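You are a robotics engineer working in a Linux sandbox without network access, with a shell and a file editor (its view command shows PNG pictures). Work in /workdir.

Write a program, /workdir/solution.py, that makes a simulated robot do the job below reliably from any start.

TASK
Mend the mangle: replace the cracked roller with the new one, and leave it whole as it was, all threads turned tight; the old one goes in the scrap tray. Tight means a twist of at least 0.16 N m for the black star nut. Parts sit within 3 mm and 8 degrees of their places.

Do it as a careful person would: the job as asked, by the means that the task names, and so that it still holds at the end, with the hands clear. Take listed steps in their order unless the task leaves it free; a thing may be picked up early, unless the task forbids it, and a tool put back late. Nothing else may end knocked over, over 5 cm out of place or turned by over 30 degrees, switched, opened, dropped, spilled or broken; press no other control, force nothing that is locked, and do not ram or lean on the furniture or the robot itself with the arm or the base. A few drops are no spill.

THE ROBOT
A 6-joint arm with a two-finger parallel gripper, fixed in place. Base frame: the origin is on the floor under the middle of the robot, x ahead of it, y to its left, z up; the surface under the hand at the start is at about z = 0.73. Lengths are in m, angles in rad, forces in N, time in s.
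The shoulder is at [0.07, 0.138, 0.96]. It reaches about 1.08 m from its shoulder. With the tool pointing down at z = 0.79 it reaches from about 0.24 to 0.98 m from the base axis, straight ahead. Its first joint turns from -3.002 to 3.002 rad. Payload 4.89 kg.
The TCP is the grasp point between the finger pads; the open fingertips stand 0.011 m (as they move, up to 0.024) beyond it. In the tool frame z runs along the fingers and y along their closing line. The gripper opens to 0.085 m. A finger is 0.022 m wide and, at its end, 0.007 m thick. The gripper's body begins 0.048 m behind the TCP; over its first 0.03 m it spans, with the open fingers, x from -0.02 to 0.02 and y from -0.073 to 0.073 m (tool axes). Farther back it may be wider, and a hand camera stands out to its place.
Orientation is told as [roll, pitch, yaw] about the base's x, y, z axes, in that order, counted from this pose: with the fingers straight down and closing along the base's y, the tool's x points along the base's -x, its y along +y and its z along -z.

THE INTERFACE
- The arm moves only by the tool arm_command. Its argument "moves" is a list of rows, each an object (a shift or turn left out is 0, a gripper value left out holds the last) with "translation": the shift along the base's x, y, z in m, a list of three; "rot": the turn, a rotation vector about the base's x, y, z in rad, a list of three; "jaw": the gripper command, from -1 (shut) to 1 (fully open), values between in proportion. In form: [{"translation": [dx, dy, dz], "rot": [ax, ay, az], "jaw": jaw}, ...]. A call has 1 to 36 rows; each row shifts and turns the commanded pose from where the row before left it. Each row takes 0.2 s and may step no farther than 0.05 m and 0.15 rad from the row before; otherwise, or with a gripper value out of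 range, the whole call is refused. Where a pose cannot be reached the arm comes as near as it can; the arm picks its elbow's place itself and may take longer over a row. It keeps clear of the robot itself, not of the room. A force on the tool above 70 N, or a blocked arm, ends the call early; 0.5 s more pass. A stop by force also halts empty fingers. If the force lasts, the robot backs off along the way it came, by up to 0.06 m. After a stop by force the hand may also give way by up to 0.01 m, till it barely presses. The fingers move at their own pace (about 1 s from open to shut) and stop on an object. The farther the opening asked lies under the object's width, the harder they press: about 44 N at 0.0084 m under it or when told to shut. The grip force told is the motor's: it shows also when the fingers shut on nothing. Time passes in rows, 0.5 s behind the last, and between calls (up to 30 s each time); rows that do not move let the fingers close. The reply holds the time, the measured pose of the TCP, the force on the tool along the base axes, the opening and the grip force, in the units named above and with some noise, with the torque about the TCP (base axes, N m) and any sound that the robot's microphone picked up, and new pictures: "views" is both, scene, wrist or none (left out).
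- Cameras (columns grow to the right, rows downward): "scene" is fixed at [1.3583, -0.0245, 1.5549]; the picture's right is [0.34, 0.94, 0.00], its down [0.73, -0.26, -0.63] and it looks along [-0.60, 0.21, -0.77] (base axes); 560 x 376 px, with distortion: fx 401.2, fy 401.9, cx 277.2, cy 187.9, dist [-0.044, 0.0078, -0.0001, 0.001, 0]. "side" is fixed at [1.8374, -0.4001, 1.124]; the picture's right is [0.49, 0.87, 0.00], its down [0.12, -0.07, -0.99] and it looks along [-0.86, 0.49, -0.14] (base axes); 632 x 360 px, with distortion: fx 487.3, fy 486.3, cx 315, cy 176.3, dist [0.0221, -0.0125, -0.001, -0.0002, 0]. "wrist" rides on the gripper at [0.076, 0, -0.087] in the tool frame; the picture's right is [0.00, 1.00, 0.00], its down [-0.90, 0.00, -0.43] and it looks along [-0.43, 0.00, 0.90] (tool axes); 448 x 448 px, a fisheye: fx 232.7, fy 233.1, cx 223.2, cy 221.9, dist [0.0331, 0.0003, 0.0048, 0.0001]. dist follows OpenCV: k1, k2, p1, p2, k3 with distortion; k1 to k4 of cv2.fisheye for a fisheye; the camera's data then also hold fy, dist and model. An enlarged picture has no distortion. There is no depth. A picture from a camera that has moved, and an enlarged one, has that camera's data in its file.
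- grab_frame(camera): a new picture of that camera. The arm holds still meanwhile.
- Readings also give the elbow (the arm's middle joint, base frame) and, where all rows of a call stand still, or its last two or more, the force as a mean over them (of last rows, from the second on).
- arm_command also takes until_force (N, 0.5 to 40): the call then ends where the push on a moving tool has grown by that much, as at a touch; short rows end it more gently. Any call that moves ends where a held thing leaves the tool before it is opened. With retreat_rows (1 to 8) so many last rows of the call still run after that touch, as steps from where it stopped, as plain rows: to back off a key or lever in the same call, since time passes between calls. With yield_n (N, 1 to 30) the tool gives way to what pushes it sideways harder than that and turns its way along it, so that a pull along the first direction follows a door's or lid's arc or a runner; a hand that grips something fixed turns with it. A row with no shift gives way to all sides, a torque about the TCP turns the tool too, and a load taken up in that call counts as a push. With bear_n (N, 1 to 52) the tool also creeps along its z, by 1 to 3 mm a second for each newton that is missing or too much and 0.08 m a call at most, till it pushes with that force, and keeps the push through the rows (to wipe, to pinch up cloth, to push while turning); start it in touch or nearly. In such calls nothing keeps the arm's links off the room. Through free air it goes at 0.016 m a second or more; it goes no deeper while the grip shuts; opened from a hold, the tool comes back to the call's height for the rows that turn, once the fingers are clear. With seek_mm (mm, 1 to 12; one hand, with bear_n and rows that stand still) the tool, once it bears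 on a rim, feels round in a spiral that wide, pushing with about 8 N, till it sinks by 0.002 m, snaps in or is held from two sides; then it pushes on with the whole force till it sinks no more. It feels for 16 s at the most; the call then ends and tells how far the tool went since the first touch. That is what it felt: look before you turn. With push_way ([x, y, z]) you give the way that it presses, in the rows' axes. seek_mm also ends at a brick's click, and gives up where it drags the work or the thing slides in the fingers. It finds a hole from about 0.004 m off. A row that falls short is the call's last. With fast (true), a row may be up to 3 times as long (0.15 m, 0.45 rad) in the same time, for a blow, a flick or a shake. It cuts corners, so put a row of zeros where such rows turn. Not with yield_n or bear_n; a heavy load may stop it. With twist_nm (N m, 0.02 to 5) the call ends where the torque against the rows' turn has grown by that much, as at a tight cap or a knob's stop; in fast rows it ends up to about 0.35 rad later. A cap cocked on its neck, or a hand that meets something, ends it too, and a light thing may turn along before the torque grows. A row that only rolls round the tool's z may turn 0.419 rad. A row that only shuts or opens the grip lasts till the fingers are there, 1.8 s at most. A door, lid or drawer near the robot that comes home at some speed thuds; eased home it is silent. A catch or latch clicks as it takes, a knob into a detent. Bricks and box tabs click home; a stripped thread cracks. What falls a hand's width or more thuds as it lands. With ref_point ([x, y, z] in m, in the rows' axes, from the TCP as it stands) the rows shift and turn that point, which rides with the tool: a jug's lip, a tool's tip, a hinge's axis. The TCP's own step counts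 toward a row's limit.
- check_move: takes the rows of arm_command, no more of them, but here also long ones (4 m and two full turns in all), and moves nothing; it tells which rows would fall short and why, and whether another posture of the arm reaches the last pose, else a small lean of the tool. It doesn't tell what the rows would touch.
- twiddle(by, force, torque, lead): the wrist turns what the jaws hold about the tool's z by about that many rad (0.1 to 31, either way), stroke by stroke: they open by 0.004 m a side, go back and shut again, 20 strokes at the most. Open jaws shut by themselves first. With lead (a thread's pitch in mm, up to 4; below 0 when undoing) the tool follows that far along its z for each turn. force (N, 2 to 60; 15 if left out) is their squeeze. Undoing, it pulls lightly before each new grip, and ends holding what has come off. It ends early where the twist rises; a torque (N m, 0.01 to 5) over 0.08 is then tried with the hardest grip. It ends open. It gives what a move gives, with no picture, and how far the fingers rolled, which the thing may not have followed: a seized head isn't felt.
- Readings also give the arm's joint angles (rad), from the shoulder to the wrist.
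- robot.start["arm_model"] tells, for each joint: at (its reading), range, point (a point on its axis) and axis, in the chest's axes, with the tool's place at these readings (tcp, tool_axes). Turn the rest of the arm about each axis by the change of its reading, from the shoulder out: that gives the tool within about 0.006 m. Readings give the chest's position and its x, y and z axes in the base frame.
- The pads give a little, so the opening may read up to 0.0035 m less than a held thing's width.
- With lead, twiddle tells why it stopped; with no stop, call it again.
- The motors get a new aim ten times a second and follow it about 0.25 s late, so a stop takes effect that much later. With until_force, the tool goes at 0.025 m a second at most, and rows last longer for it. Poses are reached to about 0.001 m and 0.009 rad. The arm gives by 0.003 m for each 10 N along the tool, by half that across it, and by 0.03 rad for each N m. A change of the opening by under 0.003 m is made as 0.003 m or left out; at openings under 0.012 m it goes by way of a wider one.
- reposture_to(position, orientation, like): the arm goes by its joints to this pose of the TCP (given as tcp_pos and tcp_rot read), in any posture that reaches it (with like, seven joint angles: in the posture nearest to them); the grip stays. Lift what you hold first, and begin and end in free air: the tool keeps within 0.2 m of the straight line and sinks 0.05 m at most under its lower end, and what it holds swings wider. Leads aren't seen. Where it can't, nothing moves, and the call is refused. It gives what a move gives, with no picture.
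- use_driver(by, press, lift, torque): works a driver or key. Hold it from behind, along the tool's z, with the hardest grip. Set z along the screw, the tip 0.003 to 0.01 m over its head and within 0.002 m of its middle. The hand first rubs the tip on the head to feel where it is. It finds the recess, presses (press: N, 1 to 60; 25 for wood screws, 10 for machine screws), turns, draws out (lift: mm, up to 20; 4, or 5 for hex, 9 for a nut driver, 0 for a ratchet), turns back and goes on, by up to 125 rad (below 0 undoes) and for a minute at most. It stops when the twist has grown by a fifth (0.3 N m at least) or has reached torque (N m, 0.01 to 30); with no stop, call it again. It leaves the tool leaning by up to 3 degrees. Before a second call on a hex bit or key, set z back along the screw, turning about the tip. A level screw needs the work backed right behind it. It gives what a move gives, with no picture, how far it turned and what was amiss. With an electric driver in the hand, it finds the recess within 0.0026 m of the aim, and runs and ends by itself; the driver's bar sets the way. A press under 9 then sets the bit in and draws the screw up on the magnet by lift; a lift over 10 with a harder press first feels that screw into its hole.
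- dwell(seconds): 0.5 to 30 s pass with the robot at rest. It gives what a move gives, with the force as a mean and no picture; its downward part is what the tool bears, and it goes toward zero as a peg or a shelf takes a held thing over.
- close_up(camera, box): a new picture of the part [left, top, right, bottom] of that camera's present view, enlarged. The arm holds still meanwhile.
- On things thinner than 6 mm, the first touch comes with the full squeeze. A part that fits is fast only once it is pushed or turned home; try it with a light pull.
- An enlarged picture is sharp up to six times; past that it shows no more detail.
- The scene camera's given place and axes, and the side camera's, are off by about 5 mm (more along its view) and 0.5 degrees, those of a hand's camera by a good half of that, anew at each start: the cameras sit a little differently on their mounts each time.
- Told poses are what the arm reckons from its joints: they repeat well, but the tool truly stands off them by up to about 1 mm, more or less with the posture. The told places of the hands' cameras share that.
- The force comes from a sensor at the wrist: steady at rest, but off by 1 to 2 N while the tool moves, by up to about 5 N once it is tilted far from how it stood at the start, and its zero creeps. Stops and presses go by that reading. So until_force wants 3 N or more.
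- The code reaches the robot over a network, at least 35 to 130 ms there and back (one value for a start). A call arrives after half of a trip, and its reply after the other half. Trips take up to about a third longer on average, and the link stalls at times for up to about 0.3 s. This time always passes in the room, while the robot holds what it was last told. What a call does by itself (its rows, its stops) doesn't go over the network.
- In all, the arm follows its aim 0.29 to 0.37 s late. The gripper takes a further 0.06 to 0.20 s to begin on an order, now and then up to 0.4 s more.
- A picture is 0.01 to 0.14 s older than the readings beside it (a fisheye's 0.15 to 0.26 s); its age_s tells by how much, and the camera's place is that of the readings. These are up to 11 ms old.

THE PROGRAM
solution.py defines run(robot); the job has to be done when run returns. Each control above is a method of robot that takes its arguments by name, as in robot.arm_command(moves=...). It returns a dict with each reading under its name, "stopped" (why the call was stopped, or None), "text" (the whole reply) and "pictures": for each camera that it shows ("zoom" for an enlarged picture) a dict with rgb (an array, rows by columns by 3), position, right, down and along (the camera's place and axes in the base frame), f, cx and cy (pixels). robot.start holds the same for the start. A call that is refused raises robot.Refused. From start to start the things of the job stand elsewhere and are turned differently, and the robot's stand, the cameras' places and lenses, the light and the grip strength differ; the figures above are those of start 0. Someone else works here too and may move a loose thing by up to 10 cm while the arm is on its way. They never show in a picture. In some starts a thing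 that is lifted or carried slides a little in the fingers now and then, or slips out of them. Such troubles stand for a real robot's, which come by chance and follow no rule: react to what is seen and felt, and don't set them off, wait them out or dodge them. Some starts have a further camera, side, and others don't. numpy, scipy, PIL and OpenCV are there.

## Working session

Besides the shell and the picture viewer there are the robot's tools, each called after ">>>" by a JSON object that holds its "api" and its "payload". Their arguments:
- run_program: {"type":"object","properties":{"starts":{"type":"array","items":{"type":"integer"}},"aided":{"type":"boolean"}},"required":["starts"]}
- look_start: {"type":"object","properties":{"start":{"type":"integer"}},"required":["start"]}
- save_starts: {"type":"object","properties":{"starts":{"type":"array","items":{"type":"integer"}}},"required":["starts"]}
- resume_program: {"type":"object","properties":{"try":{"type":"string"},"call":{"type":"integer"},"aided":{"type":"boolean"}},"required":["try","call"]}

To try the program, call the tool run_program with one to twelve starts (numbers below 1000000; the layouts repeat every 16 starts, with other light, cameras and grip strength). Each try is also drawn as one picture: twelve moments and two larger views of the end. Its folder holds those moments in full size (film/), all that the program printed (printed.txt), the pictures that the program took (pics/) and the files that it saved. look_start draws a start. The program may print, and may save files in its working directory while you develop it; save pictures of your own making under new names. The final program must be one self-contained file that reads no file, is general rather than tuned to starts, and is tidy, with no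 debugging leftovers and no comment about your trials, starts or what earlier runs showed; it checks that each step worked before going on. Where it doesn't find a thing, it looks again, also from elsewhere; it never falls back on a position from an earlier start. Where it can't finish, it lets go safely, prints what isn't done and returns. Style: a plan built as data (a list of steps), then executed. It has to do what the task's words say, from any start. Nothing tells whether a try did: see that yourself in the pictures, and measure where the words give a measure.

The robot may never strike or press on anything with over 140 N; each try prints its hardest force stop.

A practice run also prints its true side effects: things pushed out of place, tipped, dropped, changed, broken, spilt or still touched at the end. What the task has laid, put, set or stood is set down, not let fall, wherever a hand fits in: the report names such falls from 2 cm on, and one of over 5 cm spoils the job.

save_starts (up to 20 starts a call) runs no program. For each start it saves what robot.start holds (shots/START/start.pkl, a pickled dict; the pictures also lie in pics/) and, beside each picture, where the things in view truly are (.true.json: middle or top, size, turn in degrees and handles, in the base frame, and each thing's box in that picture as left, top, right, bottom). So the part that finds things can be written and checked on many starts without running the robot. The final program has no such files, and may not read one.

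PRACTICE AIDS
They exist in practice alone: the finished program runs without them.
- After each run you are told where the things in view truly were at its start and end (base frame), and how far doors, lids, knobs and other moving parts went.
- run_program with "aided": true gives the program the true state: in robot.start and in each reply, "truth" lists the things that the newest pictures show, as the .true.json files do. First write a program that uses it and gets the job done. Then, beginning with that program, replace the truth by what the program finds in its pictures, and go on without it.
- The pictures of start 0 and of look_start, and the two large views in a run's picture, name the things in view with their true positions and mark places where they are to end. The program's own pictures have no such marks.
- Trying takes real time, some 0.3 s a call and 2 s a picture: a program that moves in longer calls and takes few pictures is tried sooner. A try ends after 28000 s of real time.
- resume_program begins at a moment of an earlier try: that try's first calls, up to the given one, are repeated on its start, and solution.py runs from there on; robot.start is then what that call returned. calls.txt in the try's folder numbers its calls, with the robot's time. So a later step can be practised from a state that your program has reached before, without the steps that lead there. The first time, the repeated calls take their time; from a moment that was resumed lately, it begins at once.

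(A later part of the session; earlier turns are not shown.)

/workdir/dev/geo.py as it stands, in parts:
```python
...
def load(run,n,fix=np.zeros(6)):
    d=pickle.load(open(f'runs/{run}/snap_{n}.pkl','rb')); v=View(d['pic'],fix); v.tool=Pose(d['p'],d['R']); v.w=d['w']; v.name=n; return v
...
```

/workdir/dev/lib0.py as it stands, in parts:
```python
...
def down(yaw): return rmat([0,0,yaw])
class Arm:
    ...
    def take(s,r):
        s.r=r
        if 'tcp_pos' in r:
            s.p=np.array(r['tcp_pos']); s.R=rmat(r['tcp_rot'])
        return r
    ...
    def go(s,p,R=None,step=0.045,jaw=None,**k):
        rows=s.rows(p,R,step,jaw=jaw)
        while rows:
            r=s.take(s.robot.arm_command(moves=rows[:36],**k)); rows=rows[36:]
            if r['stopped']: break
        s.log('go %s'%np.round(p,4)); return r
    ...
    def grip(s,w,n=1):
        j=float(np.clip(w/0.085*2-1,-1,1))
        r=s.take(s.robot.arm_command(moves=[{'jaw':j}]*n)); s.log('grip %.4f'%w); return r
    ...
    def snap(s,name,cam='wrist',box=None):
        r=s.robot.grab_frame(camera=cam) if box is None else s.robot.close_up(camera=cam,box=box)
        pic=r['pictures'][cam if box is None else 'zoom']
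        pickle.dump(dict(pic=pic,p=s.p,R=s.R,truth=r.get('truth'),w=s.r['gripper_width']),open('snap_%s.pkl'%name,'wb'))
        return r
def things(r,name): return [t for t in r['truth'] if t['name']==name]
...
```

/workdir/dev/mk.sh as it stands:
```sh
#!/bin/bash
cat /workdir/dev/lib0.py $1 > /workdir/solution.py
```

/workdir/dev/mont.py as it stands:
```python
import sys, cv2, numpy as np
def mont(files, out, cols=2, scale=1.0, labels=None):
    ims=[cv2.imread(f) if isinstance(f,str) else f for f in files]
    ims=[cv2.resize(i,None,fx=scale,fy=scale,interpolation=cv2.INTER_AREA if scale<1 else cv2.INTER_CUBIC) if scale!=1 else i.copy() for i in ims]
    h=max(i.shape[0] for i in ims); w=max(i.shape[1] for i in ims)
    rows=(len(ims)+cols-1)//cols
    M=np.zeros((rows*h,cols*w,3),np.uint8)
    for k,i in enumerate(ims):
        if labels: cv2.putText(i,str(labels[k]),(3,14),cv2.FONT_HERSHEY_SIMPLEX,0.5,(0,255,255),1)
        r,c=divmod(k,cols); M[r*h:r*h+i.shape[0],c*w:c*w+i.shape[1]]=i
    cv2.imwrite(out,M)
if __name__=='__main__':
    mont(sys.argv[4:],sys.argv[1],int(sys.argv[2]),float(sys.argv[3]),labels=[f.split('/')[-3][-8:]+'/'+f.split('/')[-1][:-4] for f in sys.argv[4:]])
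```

```bash
cd /workdir; grep -v fine runs/007_start5/printed.txt | cut -c1-150 | sed 's/stopped in row//; s/, /,/g' | awk '/tight/{printf "%s ", $(NF-2); next} {print}' | head -130; grep fine runs/007_start5/printed.txt | cut -c1-60 | head -20
```

```text
pick [ 0.9 -0.4  0.1] [0.004,0.002,-0.545] F [0.8,0.3,-0.8] M [0.1,0.07,-0.09] w 0.0296  
  low [  0.6   0.4 821.2] [-0.001,-0.003,-0.001] F [0.1,-0.5,-3.1] M [0.09,0.0,0.0] w 0.0296  
  low [  0.5   0.2 811.7] [-0.001,-0.003,-0.001] F [0.8,-0.2,-3.6] M [0.03,0.09,-0.02] w 0.0296  
  low [  0.4  -0.1 803.3] [-0.002,0.0,-0.002] F [0.7,-0.4,-2.8] M [0.06,0.17,0.0] w 0.0296  
  low [  0.4  -0.1 803.2] [-0.002,-0.002,-0.002] F [0.8,-0.6,-2.7] M [0.09,0.12,0.01] w 0.0296  3: the force on the tool changed b
     new roller [0.765,0.161,0.79] 0.0 1
pick [-0.2  0.6  0. ] [-0.002,0.0,-0.004] F [0.3,-0.5,-0.2] M [0.09,0.04,0.0] w 0.0319  
  low [ -0.1   0.6 847.4] [0.0,0.002,0.002] F [0.5,-0.1,-0.6] M [0.03,0.05,0.0] w 0.0319  
  low [ -0.1   0.3 838.8] [0.0,0.002,0.002] F [-0.2,-0.4,1.4] M [0.04,0.08,0.0] w 0.0319  
  low [ -0.2   0.4 838.8] [0.0,0.002,0.002] F [0.5,-0.4,-0.2] M [0.06,0.05,0.0] w 0.0319  3: the force on the tool changed by as m
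     pressure block [0.669,0.16,0.813] 0.0 6
     pressure block [0.811,-0.05,0.743] 0.0 0
pick [ 0.  -0.7  0.6] [0.005,0.002,-0.007] F [-0.3,0.7,1.8] M [-0.03,-0.01,-0.02] w 0.0319  
  low [ -0.5   0.1 847.4] [0.004,0.004,-0.005] F [0.7,-0.5,-0.7] M [0.07,0.08,0.01] w 0.0319  
  low [ -0.5  -1.  839.1] [0.0,0.002,-0.005] F [0.8,-3.0,0.3] M [-0.1,0.07,0.04] w 0.0319  
  low [ -0.4  -1.  839.1] [0.0,0.003,-0.005] F [0.9,-0.7,-0.2] M [0.01,0.08,0.01] w 0.0319  3: the force on the tool changed by as
     pressure block [0.669,0.16,0.813] 0.0 6
     pressure block [0.859,0.16,0.812] 0.0 6
pick [-0.4 -0.3 -0.4] [-0.002,-0.004,0.005] F [0.6,-0.3,-0.3] M [0.05,0.06,0.0] w 0.0279  
  low [  0.   -0.4 879.6] [-0.002,0.001,-0.002] F [0.7,-0.7,-1.5] M [0.1,0.09,0.0] w 0.0279  
  low [  0.1  -0.4 870.2] [-0.002,0.001,-0.002] F [0.2,-0.3,-1.2] M [0.06,0.02,-0.02] w 0.0279  
  low [  0.1  -0.3 860.9] [-0.002,0.001,-0.002] F [0.8,-0.4,-1.4] M [0.08,0.1,-0.01] w 0.0279  
  low [ -0.1  -0.3 852.2] [-0.002,0.001,-0.002] F [0.7,-0.4,-1.3] M [0.06,0.09,0.0] w 0.0279  
  low [  0.3  -0.1 851.2] [-0.001,-0.002,-0.002] F [0.6,-0.6,-0.2] M [0.11,-0.05,0.0] w 0.0279  3: the force on the tool changed b
     wooden spring bar [0.765,0.16,0.832] 0.0 1
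pick [0.4 0.3 0.7] [0.0,0.002,0.002] F [0.4,0.0,-0.5] M [0.01,0.05,-0.01] w 0.03  
  low [  0.   -0.3 885.9] [-0.003,-0.002,2.8] F [-0.5,0.8,-0.4] M [0.06,0.03,-0.01] w 0.03  
  low [  0.1  -0.4 879.7] [0.002,0.003,2.8] F [0.2,-0.3,-0.5] M [0.06,0.04,0.0] w 0.03  
  low [ -0.5  -0.1 874.3] [0.0,0.001,2.8] F [0.4,0.1,-0.5] M [0.05,0.1,0.0] w 0.03  3: the force on the tool changed by as much a 
     black star nut [0.645,0.161,0.854] 11.0 0
     black star nut [0.771,-0.024,0.738] 77.0 0
stroke [ -0.3  -0.7 873. ] [0.002,-0.002,-2.798] F [0.4,0.7,-1.4] M [0.06,0.13,0.03] w 0.03  
     black star nut [0.645,0.161,0.853] 51.0 0
     black star nut [0.771,-0.024,0.738] 77.0 0
stroke [ -0.1  -0.2 872.5] [0.009,0.0,-2.803] F [0.2,0.6,2.1] M [-0.01,0.01,0.02] w 0.0296  
     black star nut [0.645,0.161,0.852] 90.0 0
     black star nut [0.771,-0.024,0.738] 77.0 0
stroke [  0.   -0.3 870.7] [-0.002,0.001,-2.801] F [0.6,0.2,1.9] M [0.05,0.15,0.02] w 0.0293  
stroke [  0.   -0.6 868.8] [0.003,-0.003,-2.803] F [0.4,-0.2,-0.8] M [0.08,0.07,0.01] w 0.03  
stroke [  0.1  -0.2 867.7] [0.005,0.0,-2.796] F [0.4,0.1,-0.6] M [0.03,0.0,0.03] w 0.0296  
stroke [ -0.1  -0.5 866.9] [0.0,-0.002,-2.798] F [0.6,0.6,1.5] M [0.1,0.12,0.02] w 0.0289  
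stroke [ -0.2  -0.5 864.7] [0.003,0.0,-2.798] F [0.1,0.7,-0.8] M [-0.01,0.05,0.02] w 0.0296  
stroke [  0.2  -0.1 863.1] [0.0,-0.002,-1.693] F [1.0,0.2,-1.0] M [0.09,0.0,-0.31] w 0.03  13: the torque grew by the amount asked
     black star nut [0.645,0.161,0.845] 52.0 0
     black star nut [0.771,-0.024,0.738] 77.0 0
[0.02,0.03,0.37] back [  0.2   0.  863.9] [0.0,0.0,1.365] F [0.4,0.2,-0.9] M [0.01,0.01,-0.19] w 0.03  
     black star nut [0.645,0.161,0.845] 52.0 0
     black star nut [0.771,-0.024,0.738] 77.0 0
pick [-0.3  0.6  0.4] [-0.004,-0.006,-0.007] F [0.7,-0.1,-0.8] M [0.04,0.09,0.0] w 0.0293  
  low [  0.6   0.1 886.1] [-0.002,-0.004,2.796] F [0.5,0.1,-0.8] M [0.01,0.06,-0.02] w 0.0293  
  low [  0.6   0.1 880.3] [-0.002,-0.004,2.796] F [0.5,0.1,-0.9] M [-0.02,0.04,-0.01] w 0.0293  
  low [  0.4  -0.2 874.1] [0.0,-0.004,2.796] F [0.8,-0.3,-0.3] M [-0.02,0.07,0.01] w 0.0293  3: the force on the tool changed by a
     black star nut [0.645,0.161,0.845] 52.0 0
     black star nut [0.885,0.161,0.854] -123.0 0
     black star nut [0.645,0.161,0.845] 52.0 0
     black star nut [0.885,0.161,0.854] -123.0 0
stroke [  0.6  -0.2 873. ] [0.007,-0.002,-2.799] F [1.0,-0.2,-0.9] M [-0.03,0.03,0.01] w 0.0293  
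     black star nut [0.645,0.161,0.845] 52.0 0
     black star nut [0.885,0.161,0.853] -84.0 0
stroke [  0.3   0.1 871.8] [0.002,-0.004,-2.801] F [0.7,0.2,-1.2] M [-0.04,0.05,0.02] w 0.03  
     black star nut [0.645,0.161,0.845] 52.0 0
     black star nut [0.885,0.161,0.852] -44.0 0
stroke [  0.2   0.  870.5] [-0.002,-0.002,-2.799] F [0.1,0.1,1.5] M [-0.04,0.01,0.01] w 0.03  
stroke [ -0.1  -0.1 868.9] [0.004,-0.004,-2.808] F [0.8,0.3,1.7] M [-0.05,0.07,0.0] w 0.0293  
stroke [  0.   -0.1 867.1] [0.005,-0.003,-2.801] F [0.0,0.3,-1.1] M [-0.02,0.03,0.01] w 0.0296  
stroke [  0.1   0.1 865.8] [0.003,-0.002,-2.799] F [0.4,-0.1,-0.9] M [0.01,0.07,0.02] w 0.03  
stroke [  0.6   0.  865. ] [-0.002,-0.004,-2.806] F [0.5,0.1,1.8] M [-0.01,0.07,0.03] w 0.0293  
stroke [  0.1  -0.3 863.7] [0.003,-0.002,-2.576] F [1.1,0.2,-0.3] M [-0.06,0.05,-0.12] w 0.0296  14: the torque grew by the amount
     black star nut [0.645,0.161,0.845] 52.0 0
     black star nut [0.885,0.161,0.845] -157.0 0
[-0.01,0.1,0.06] [-0.02,0.07,0.07] [-0.09,0.02,0.06] [-0.05,0.07,0.07] [-0.01,0.08,0.07] [0.03,-0.01,0.12] [0.01,0.05,0.11] [0.06,0.12,0.1] [0.12,0.1,0.15] [-0.04,0.06,0.15] [-0.09,0.08,0.16] [0.08,0.17,0.18] [0.05,0.08,0.14] [-0.08,0.03,0.19] [-0.1,0.01,0.19] [-0.11,0.02,0.23] [0.05,0.1,0.18] [-0.14,0.0,0.25] [-0.05,0.0,0.23] [0.06,0.17,0.22] [0.05,0.15,0.26] [0.0,0.01,0.2] [-0.03,0.06,0.32] [-0.02,0.16,0.29] [0.06,0.07,0.21] back [  0.6  -0.1 863. ] [0.0,-0.002,0.162] F [-0.7,0.2,-1.1] M [0.14,0.02,-0.14] w 0.0296  
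     black star nut [0.645,0.161,0.845] 52.0 0
     black star nut [0.885,0.161,0.845] 138.0 0
t: 915.1
tcp_pos: [0.8849,0.1613,0.9236]
tcp_rot: [0.0,-0.002,-0.003]
wrist_force: [1.1,0.0,-1.1]
moment: [0.01,0.14,-0.03]
gripper_width: 0.0452
grasp_force: 0.0
joint angles: [0.033,0.929,0.0,0.768,1.698,1.571,0.037]
elbow: [0.4001,0.0178,1.2149]
joints allow a turn about the tool's z of: [2.967,-2.967]
chest position: [-0.0001,0.0001,0.9602]
chest axes: [[1.0,0.0,0.0],[0.0,1.0,0.0],[0.0,0.0,1.0]]
lift [  1.2   0.4 837.5] [0.001,0.014,0.005] F [2.4,0.6,-8.3] M [-0.03,0.43,-0.06] w 0.0276  
lift [  1.3   0.4 837.6] [0.001,0.014,0.004] F [0.6,-0.1,-16.3] M [-0.02,0.01,-0.09] w 0.0276  
lift [  1.3   0.4 837.6] [0.001,0.016,0.004] F [0.8,-0.4,-26.8] M [-0.03,-0.24,-0.09] w 0.0276  
lift [  1.3   0.9 839.2] [0.002,0.021,0.007] F [0.9,0.1,-32.1] M [0.01,0.18,-0.03] w 0.0276  
lift [  1.4   0.3 842. ] [0.0,0.014,0.007] F [0.6,0.1,-33.0] M [0.01,0.33,-0.03] w 0.0276  
lift [  1.3   0.1 855.5] [0.0,0.012,0.007] F [0.4,0.3,-28.1] M [-0.01,0.19,-0.05] w 0.0276  
     mangle [0.788,0.16,0.814] 0.0 0
moved [-48.6   0.2 854.9] [0.0,0.0,0.387] F [0.6,0.1,-32.4] M [-0.04,0.14,-0.03] w 0.0276  
     mangle [0.736,0.169,0.812] 22.0 0
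set [-48.    0.6 851.2] [0.002,-0.002,0.396] F [0.4,-0.1,-32.0] M [-0.01,0.18,-0.01] w 0.0276  
set [-48.5   0.1 849.1] [0.002,-0.002,0.396] F [0.8,-0.3,-32.4] M [0.02,0.22,-0.01] w 0.0276  
set [-49.3  -0.4 846.6] [0.002,-0.002,0.396] F [0.9,0.3,-32.5] M [-0.07,0.25,-0.02] w 0.0276  
set [-49.   -0.2 844.6] [0.002,-0.002,0.396] F [0.5,0.3,-32.3] M [-0.07,0.2,-0.03] w 0.0276  
set [-47.9   0.1 840.6] [0.002,-0.003,0.396] F [1.0,-0.2,-31.9] M [-0.01,0.21,-0.03] w 0.0276  
set [-49.1  -0.1 838.5] [0.0,-0.005,0.396] F [-0.8,0.5,-29.1] M [-0.02,0.04,0.0] w 0.0276  
     mangle [0.736,0.169,0.795] 23.0 0
  fine [  0.1   0.3 830. ] [-0.001, -0.003, -0.001] F [0.8, 
  fine [  0.4  -0.4 855.9] [0.0, 0.002, -0.003] F [0.1, -0.2
  fine [  0.4  -0.6 856.4] [0.005, -0.005, 0.003] F [0.4, 0.
  fine [ -0.1   0.2 856.2] [0.0, 0.002, 0.002] F [0.5, -0.3,
  fine [  0.4   0.9 855.4] [-0.002, 0.0, 0.002] F [0.0, -0.4
  fine [ -0.5   0.2 856.5] [-0.002, 0.0, 0.002] F [0.5, -0.4
  fine [  1.   -0.2 855.5] [-0.002, 0.0, 0.002] F [0.8, 0.3,
  fine [ -0.3  -0.4 888.7] [-0.002, 0.002, -0.002] F [0.5, -
  fine [  0.9   0.3 889.7] [-0.002, 0.002, -0.002] F [0.3, -
  fine [ -0.8   0.2 889.3] [0.003, -0.005, 0.007] F [0.6, -0
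  fine [  0.1   0.  891. ] [-0.002, -0.001, 2.8] F [-0.2, -0
  fine [  0.    0.3 892. ] [0.01, 0.0, 2.799] F [0.0, -0.2, 
  fine [  0.1   0.2 892.3] [-0.005, -0.002, 2.8] F [0.2, 0.2
  fine [ -0.2  -0.7 891.5] [-0.002, -0.004, 2.805] F [0.4, 0
  fine [  0.7  -0.2 892.6] [-0.002, -0.004, 2.805] F [0.7, 0
  fine [ -0.9   0.3 891.5] [-0.003, 0.009, 2.796] F [0.7, 0.
```

```bash
cd /workdir
cat > dev/e6.py <<'EOF'
def run(robot):
    a=Arm(robot); a.log=lambda m='':None
    Z=np.array([0,0,1.])
    def cmd(rows,**k): return a.take(robot.arm_command(moves=rows,**k))
    def seq(name,step,n):
        out=[]
        for k in range(n):
            r=cmd([{'rot':[0,0,step]}]); out.append(r['moment'][2])
            extra=[l for l in r['text'].split('\n') if 'sound' in l or 'crack' in l or 'heard' in l]
            if extra: print(extra)
        print(name,step,out,'yaw',r['tcp_rot'][2],'Fz',r['wrist_force'][2]); print('   ',[(t['centre'][2],t['yaw']) for t in things(a.snap('n'),'black star nut')])
    def at(p,yaw):
        a.grip(0.045); a.go([a.p[0],a.p[1],0.9]); a.go([p[0],p[1],0.9],down(yaw)); a.go([p[0],p[1],0.8635],down(yaw),step=0.02); a.grip(0); print('grip',a.r['moment'],a.r['wrist_force'])
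    A,B=(0.6042,0.1138),(0.8256,0.2063)
    at(A,1.5); seq('A loosen',0.02,6); seq('A loosen',0.15,4); seq('A tighten',-0.1,10)
    at(B,2.0); seq('B loosen',0.02,5); seq('B tighten',-0.15,24); seq('B loosen',0.03,6)
    at(A,1.5); seq('A tighten',-0.03,6)
    r=a.take(robot.twiddle(by=1.0,force=30,torque=0.3,lead=1.25)); print(r['text'][-250:], r['t'])
    print('   ',[(t['centre'][2],t['yaw']) for t in things(a.snap('n'),'black star nut')])
EOF
dev/mk.sh dev/e6.py; tail -1 runs/007_start5/calls.txt
```

```text
506 936.7 s grab_frame
```

>>> {"api": "resume_program", "payload": {"try": "007_start5", "call": 506, "aided": true}}

```text
start 5: the program ran to its end; ended at 1016 s after 85 calls; force stops 0; side effects: none; picture: runs/008_start5/film.png
truly, at the start (base frame, m): mangle middle [0.787, 0.152, 0.795], turned 0.0 degrees; new roller middle [0.882, 0.385, 0.757], turned -31.0 degrees; pressure block middle [0.669, 0.151, 0.813], turned 0.0 degrees; pressure block middle [0.859, 0.152, 0.812], turned 0.0 degrees; wooden spring bar middle [0.764, 0.152, 0.832], turned 0.0 degrees; black star nut middle [0.644, 0.151, 0.846], turned 0.0 degrees; black star nut middle [0.884, 0.152, 0.846], turned 0.0 degrees; cracked roller middle [0.764, 0.151, 0.79], turned 0.0 degrees; scrap tray top [0.51, 0.52, 0.734], turned -57.0 degrees
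truly, at the end (base frame, m): mangle middle [0.733, 0.169, 0.795], turned 34.0 degrees; new roller middle [0.714, 0.157, 0.79], turned 34.0 degrees; pressure block middle [0.635, 0.103, 0.812], turned 34.0 degrees; pressure block middle [0.793, 0.209, 0.812], turned 34.0 degrees; wooden spring bar middle [0.714, 0.156, 0.831], turned 34.0 degrees; black star nut middle [0.615, 0.089, 0.845], turned 90.0 degrees; black star nut middle [0.814, 0.224, 0.845], turned -109.0 degrees; cracked roller middle [0.51, 0.52, 0.749], turned -57.0 degrees; scrap tray top [0.511, 0.52, 0.734], turned -57.0 degrees; roller cradle middle [0.882, 0.385, 0.739], turned -31.0 degrees; scrap tray middle [0.511, 0.52, 0.745], turned -57.0 degrees
truly, parts that move: airer winch crank turns from 0 (shut) to 1440 (open) degrees: 0 at the start, 0 to 0 on the way, 0 at the end
grip [-0.04, -0.1, 0.06] [14.8, -0.2, 0.3]
A loosen 0.02 [-0.08, -0.15, -0.2, -0.23, -0.27, -0.33] yaw 1.613 Fz 2.1
    [(0.845, 85.0), (0.845, 180.0)]
A loosen 0.15 [-0.03, -0.02, -0.05, -0.07] yaw 2.22 Fz -0.4
    [(0.845, 87.0), (0.845, -179.0)]
A tighten -0.1 [-0.02, -0.01, -0.02, -0.02, -0.02, -0.02, 0.01, 0.01, 0.0, 0.02] yaw 1.225 Fz -1.7
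    [(0.845, 87.0), (0.845, -179.0)]
grip [-0.09, 0.33, 0.18] [-12.5, -5.8, 1.6]
B loosen 0.02 [0.14, 0.11, 0.08, 0.05, 0.02] yaw 2.098 Fz 1.5
    [(0.845, 88.0), (0.845, -176.0)]
B tighten -0.15 [0.01, -0.02, 0.0, 0.0, 0.03, 0.09, 0.11, 0.07, 0.03, -0.03, -0.03, 0.01, 0.03, 0.03, 0.04, -0.02, -0.04, 0.0, -0.02, -0.04, -0.03, -0.03, 0.01, -0.01] yaw -1.498 Fz -1.4
    [(0.845, 90.0), (0.845, -107.0)]
B loosen 0.03 [-0.04, -0.05, -0.08, -0.06, -0.05, -0.02] yaw -1.323 Fz -1.6
    [(0.845, 90.0), (0.845, -107.0)]
grip [0.03, 0.11, -0.02] [1.0, 0.7, -1.4]
A tighten -0.03 [-0.03, -0.02, -0.03, -0.03, -0.04, -0.04] yaw 1.314 Fz -1.3
    [(0.845, 90.0), (0.845, -109.0)]
34, 0.0, 1.939, 2.274, 1.564, -1.354]
elbow: [0.202, 0.0012, 1.3609]
chest position: [-0.0001, 0.0001, 0.9602]
chest axes: [[1.0, 0.0, 0.0], [0.0, 1.0, 0.0], [0.0, 0.0, 1.0]]
fingers rolled: 0.0
strokes: 0
stopped: the jaws are shut, and hold nothing 1015.7
    [(0.845, 90.0), (0.845, -109.0)]
```

```bash
cd /workdir; df -h /workdir | tail -1; python3 - <<'EOF'
import json,glob,numpy as np
seen={}
for s in range(16):
    d={}
    for f in glob.glob(f'shots/{s}/pics/*.true.json'):
        for t in json.load(open(f))['things']:
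            if 'centre' in t: d[t['name']]=t
    print(s,{k:(v['centre'][:2],v.get('yaw',v.get('axis'))) for k,v in d.items() if k in ('scrap tray','airer winch crank','mangle leaflet')}, [k for k in d if k not in ('scrap tray','airer winch crank','mangle leaflet','mangle','new roller','pressure block','wooden spring bar','black star nut','cracked roller')])
EOF
```

```text
/dev/vda        252G  1.5G   80G   2% /
0 {'scrap tray': ([0.557, 0.166], 3.0), 'airer winch crank': ([0.68, 0.499], [0.0, -1.0, 0.0])} []
1 {} []
2 {} []
3 {'airer winch crank': ([0.68, 0.399], [0.0, -1.0, 0.0])} []
4 {} []
5 {} []
6 {} []
7 {} []
8 {'airer winch crank': ([0.68, 0.349], [0.0, -1.0, 0.0])} ['iron cord']
9 {'airer winch crank': ([0.73, 0.349], [0.0, -1.0, 0.0])} ['iron cord']
10 {} []
11 {'airer winch crank': ([0.68, 0.399], [0.0, -1.0, 0.0]), 'scrap tray': ([0.539, 0.098], -7.0)} []
12 {'scrap tray': ([0.542, 0.025], -20.0)} []
13 {'scrap tray': ([0.31, 0.526], -21.0), 'airer winch crank': ([0.43, 0.849], [0.0, -1.0, 0.0])} []
14 {'scrap tray': ([0.553, -0.214], -105.0)} []
15 {} []
```

```bash
cd /workdir; sed -n '500,520p' runs/008_start5/calls.txt | tr '\n' ';'; ls runs/008_start5/pics | grep png | tr '\n' ' '; python3 dev/mont.py dev/m.png 4 0.8 $(ls runs/007_start5/pics/*wrist.png | tail -1) $(ls runs/008_start5/pics/*wrist.png | head -7)
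```

```text
500 928.7 s arm_command;501 929.5 s arm_command;502 930.4 s arm_command;503 931.3 s arm_command;504 933.8 s arm_command;505 934.9 s arm_command;506 934.9 s grab_frame;507 935.8 s arm_command;508 936.7 s arm_command;509 938.8 s arm_command;510 939.8 s arm_command;511 941.3 s arm_command;512 942.1 s arm_command;513 943.0 s arm_command;514 943.9 s arm_command;515 944.7 s arm_command;516 945.6 s arm_command;517 946.5 s arm_command;518 946.5 s grab_frame;519 947.4 s arm_command;520 948.9 s arm_command;545_wrist.png 558_wrist.png 563_wrist.png 574_wrist.png 585_wrist.png 611_wrist.png 618_wrist.png 630_wrist.png 632_wrist.png 
```

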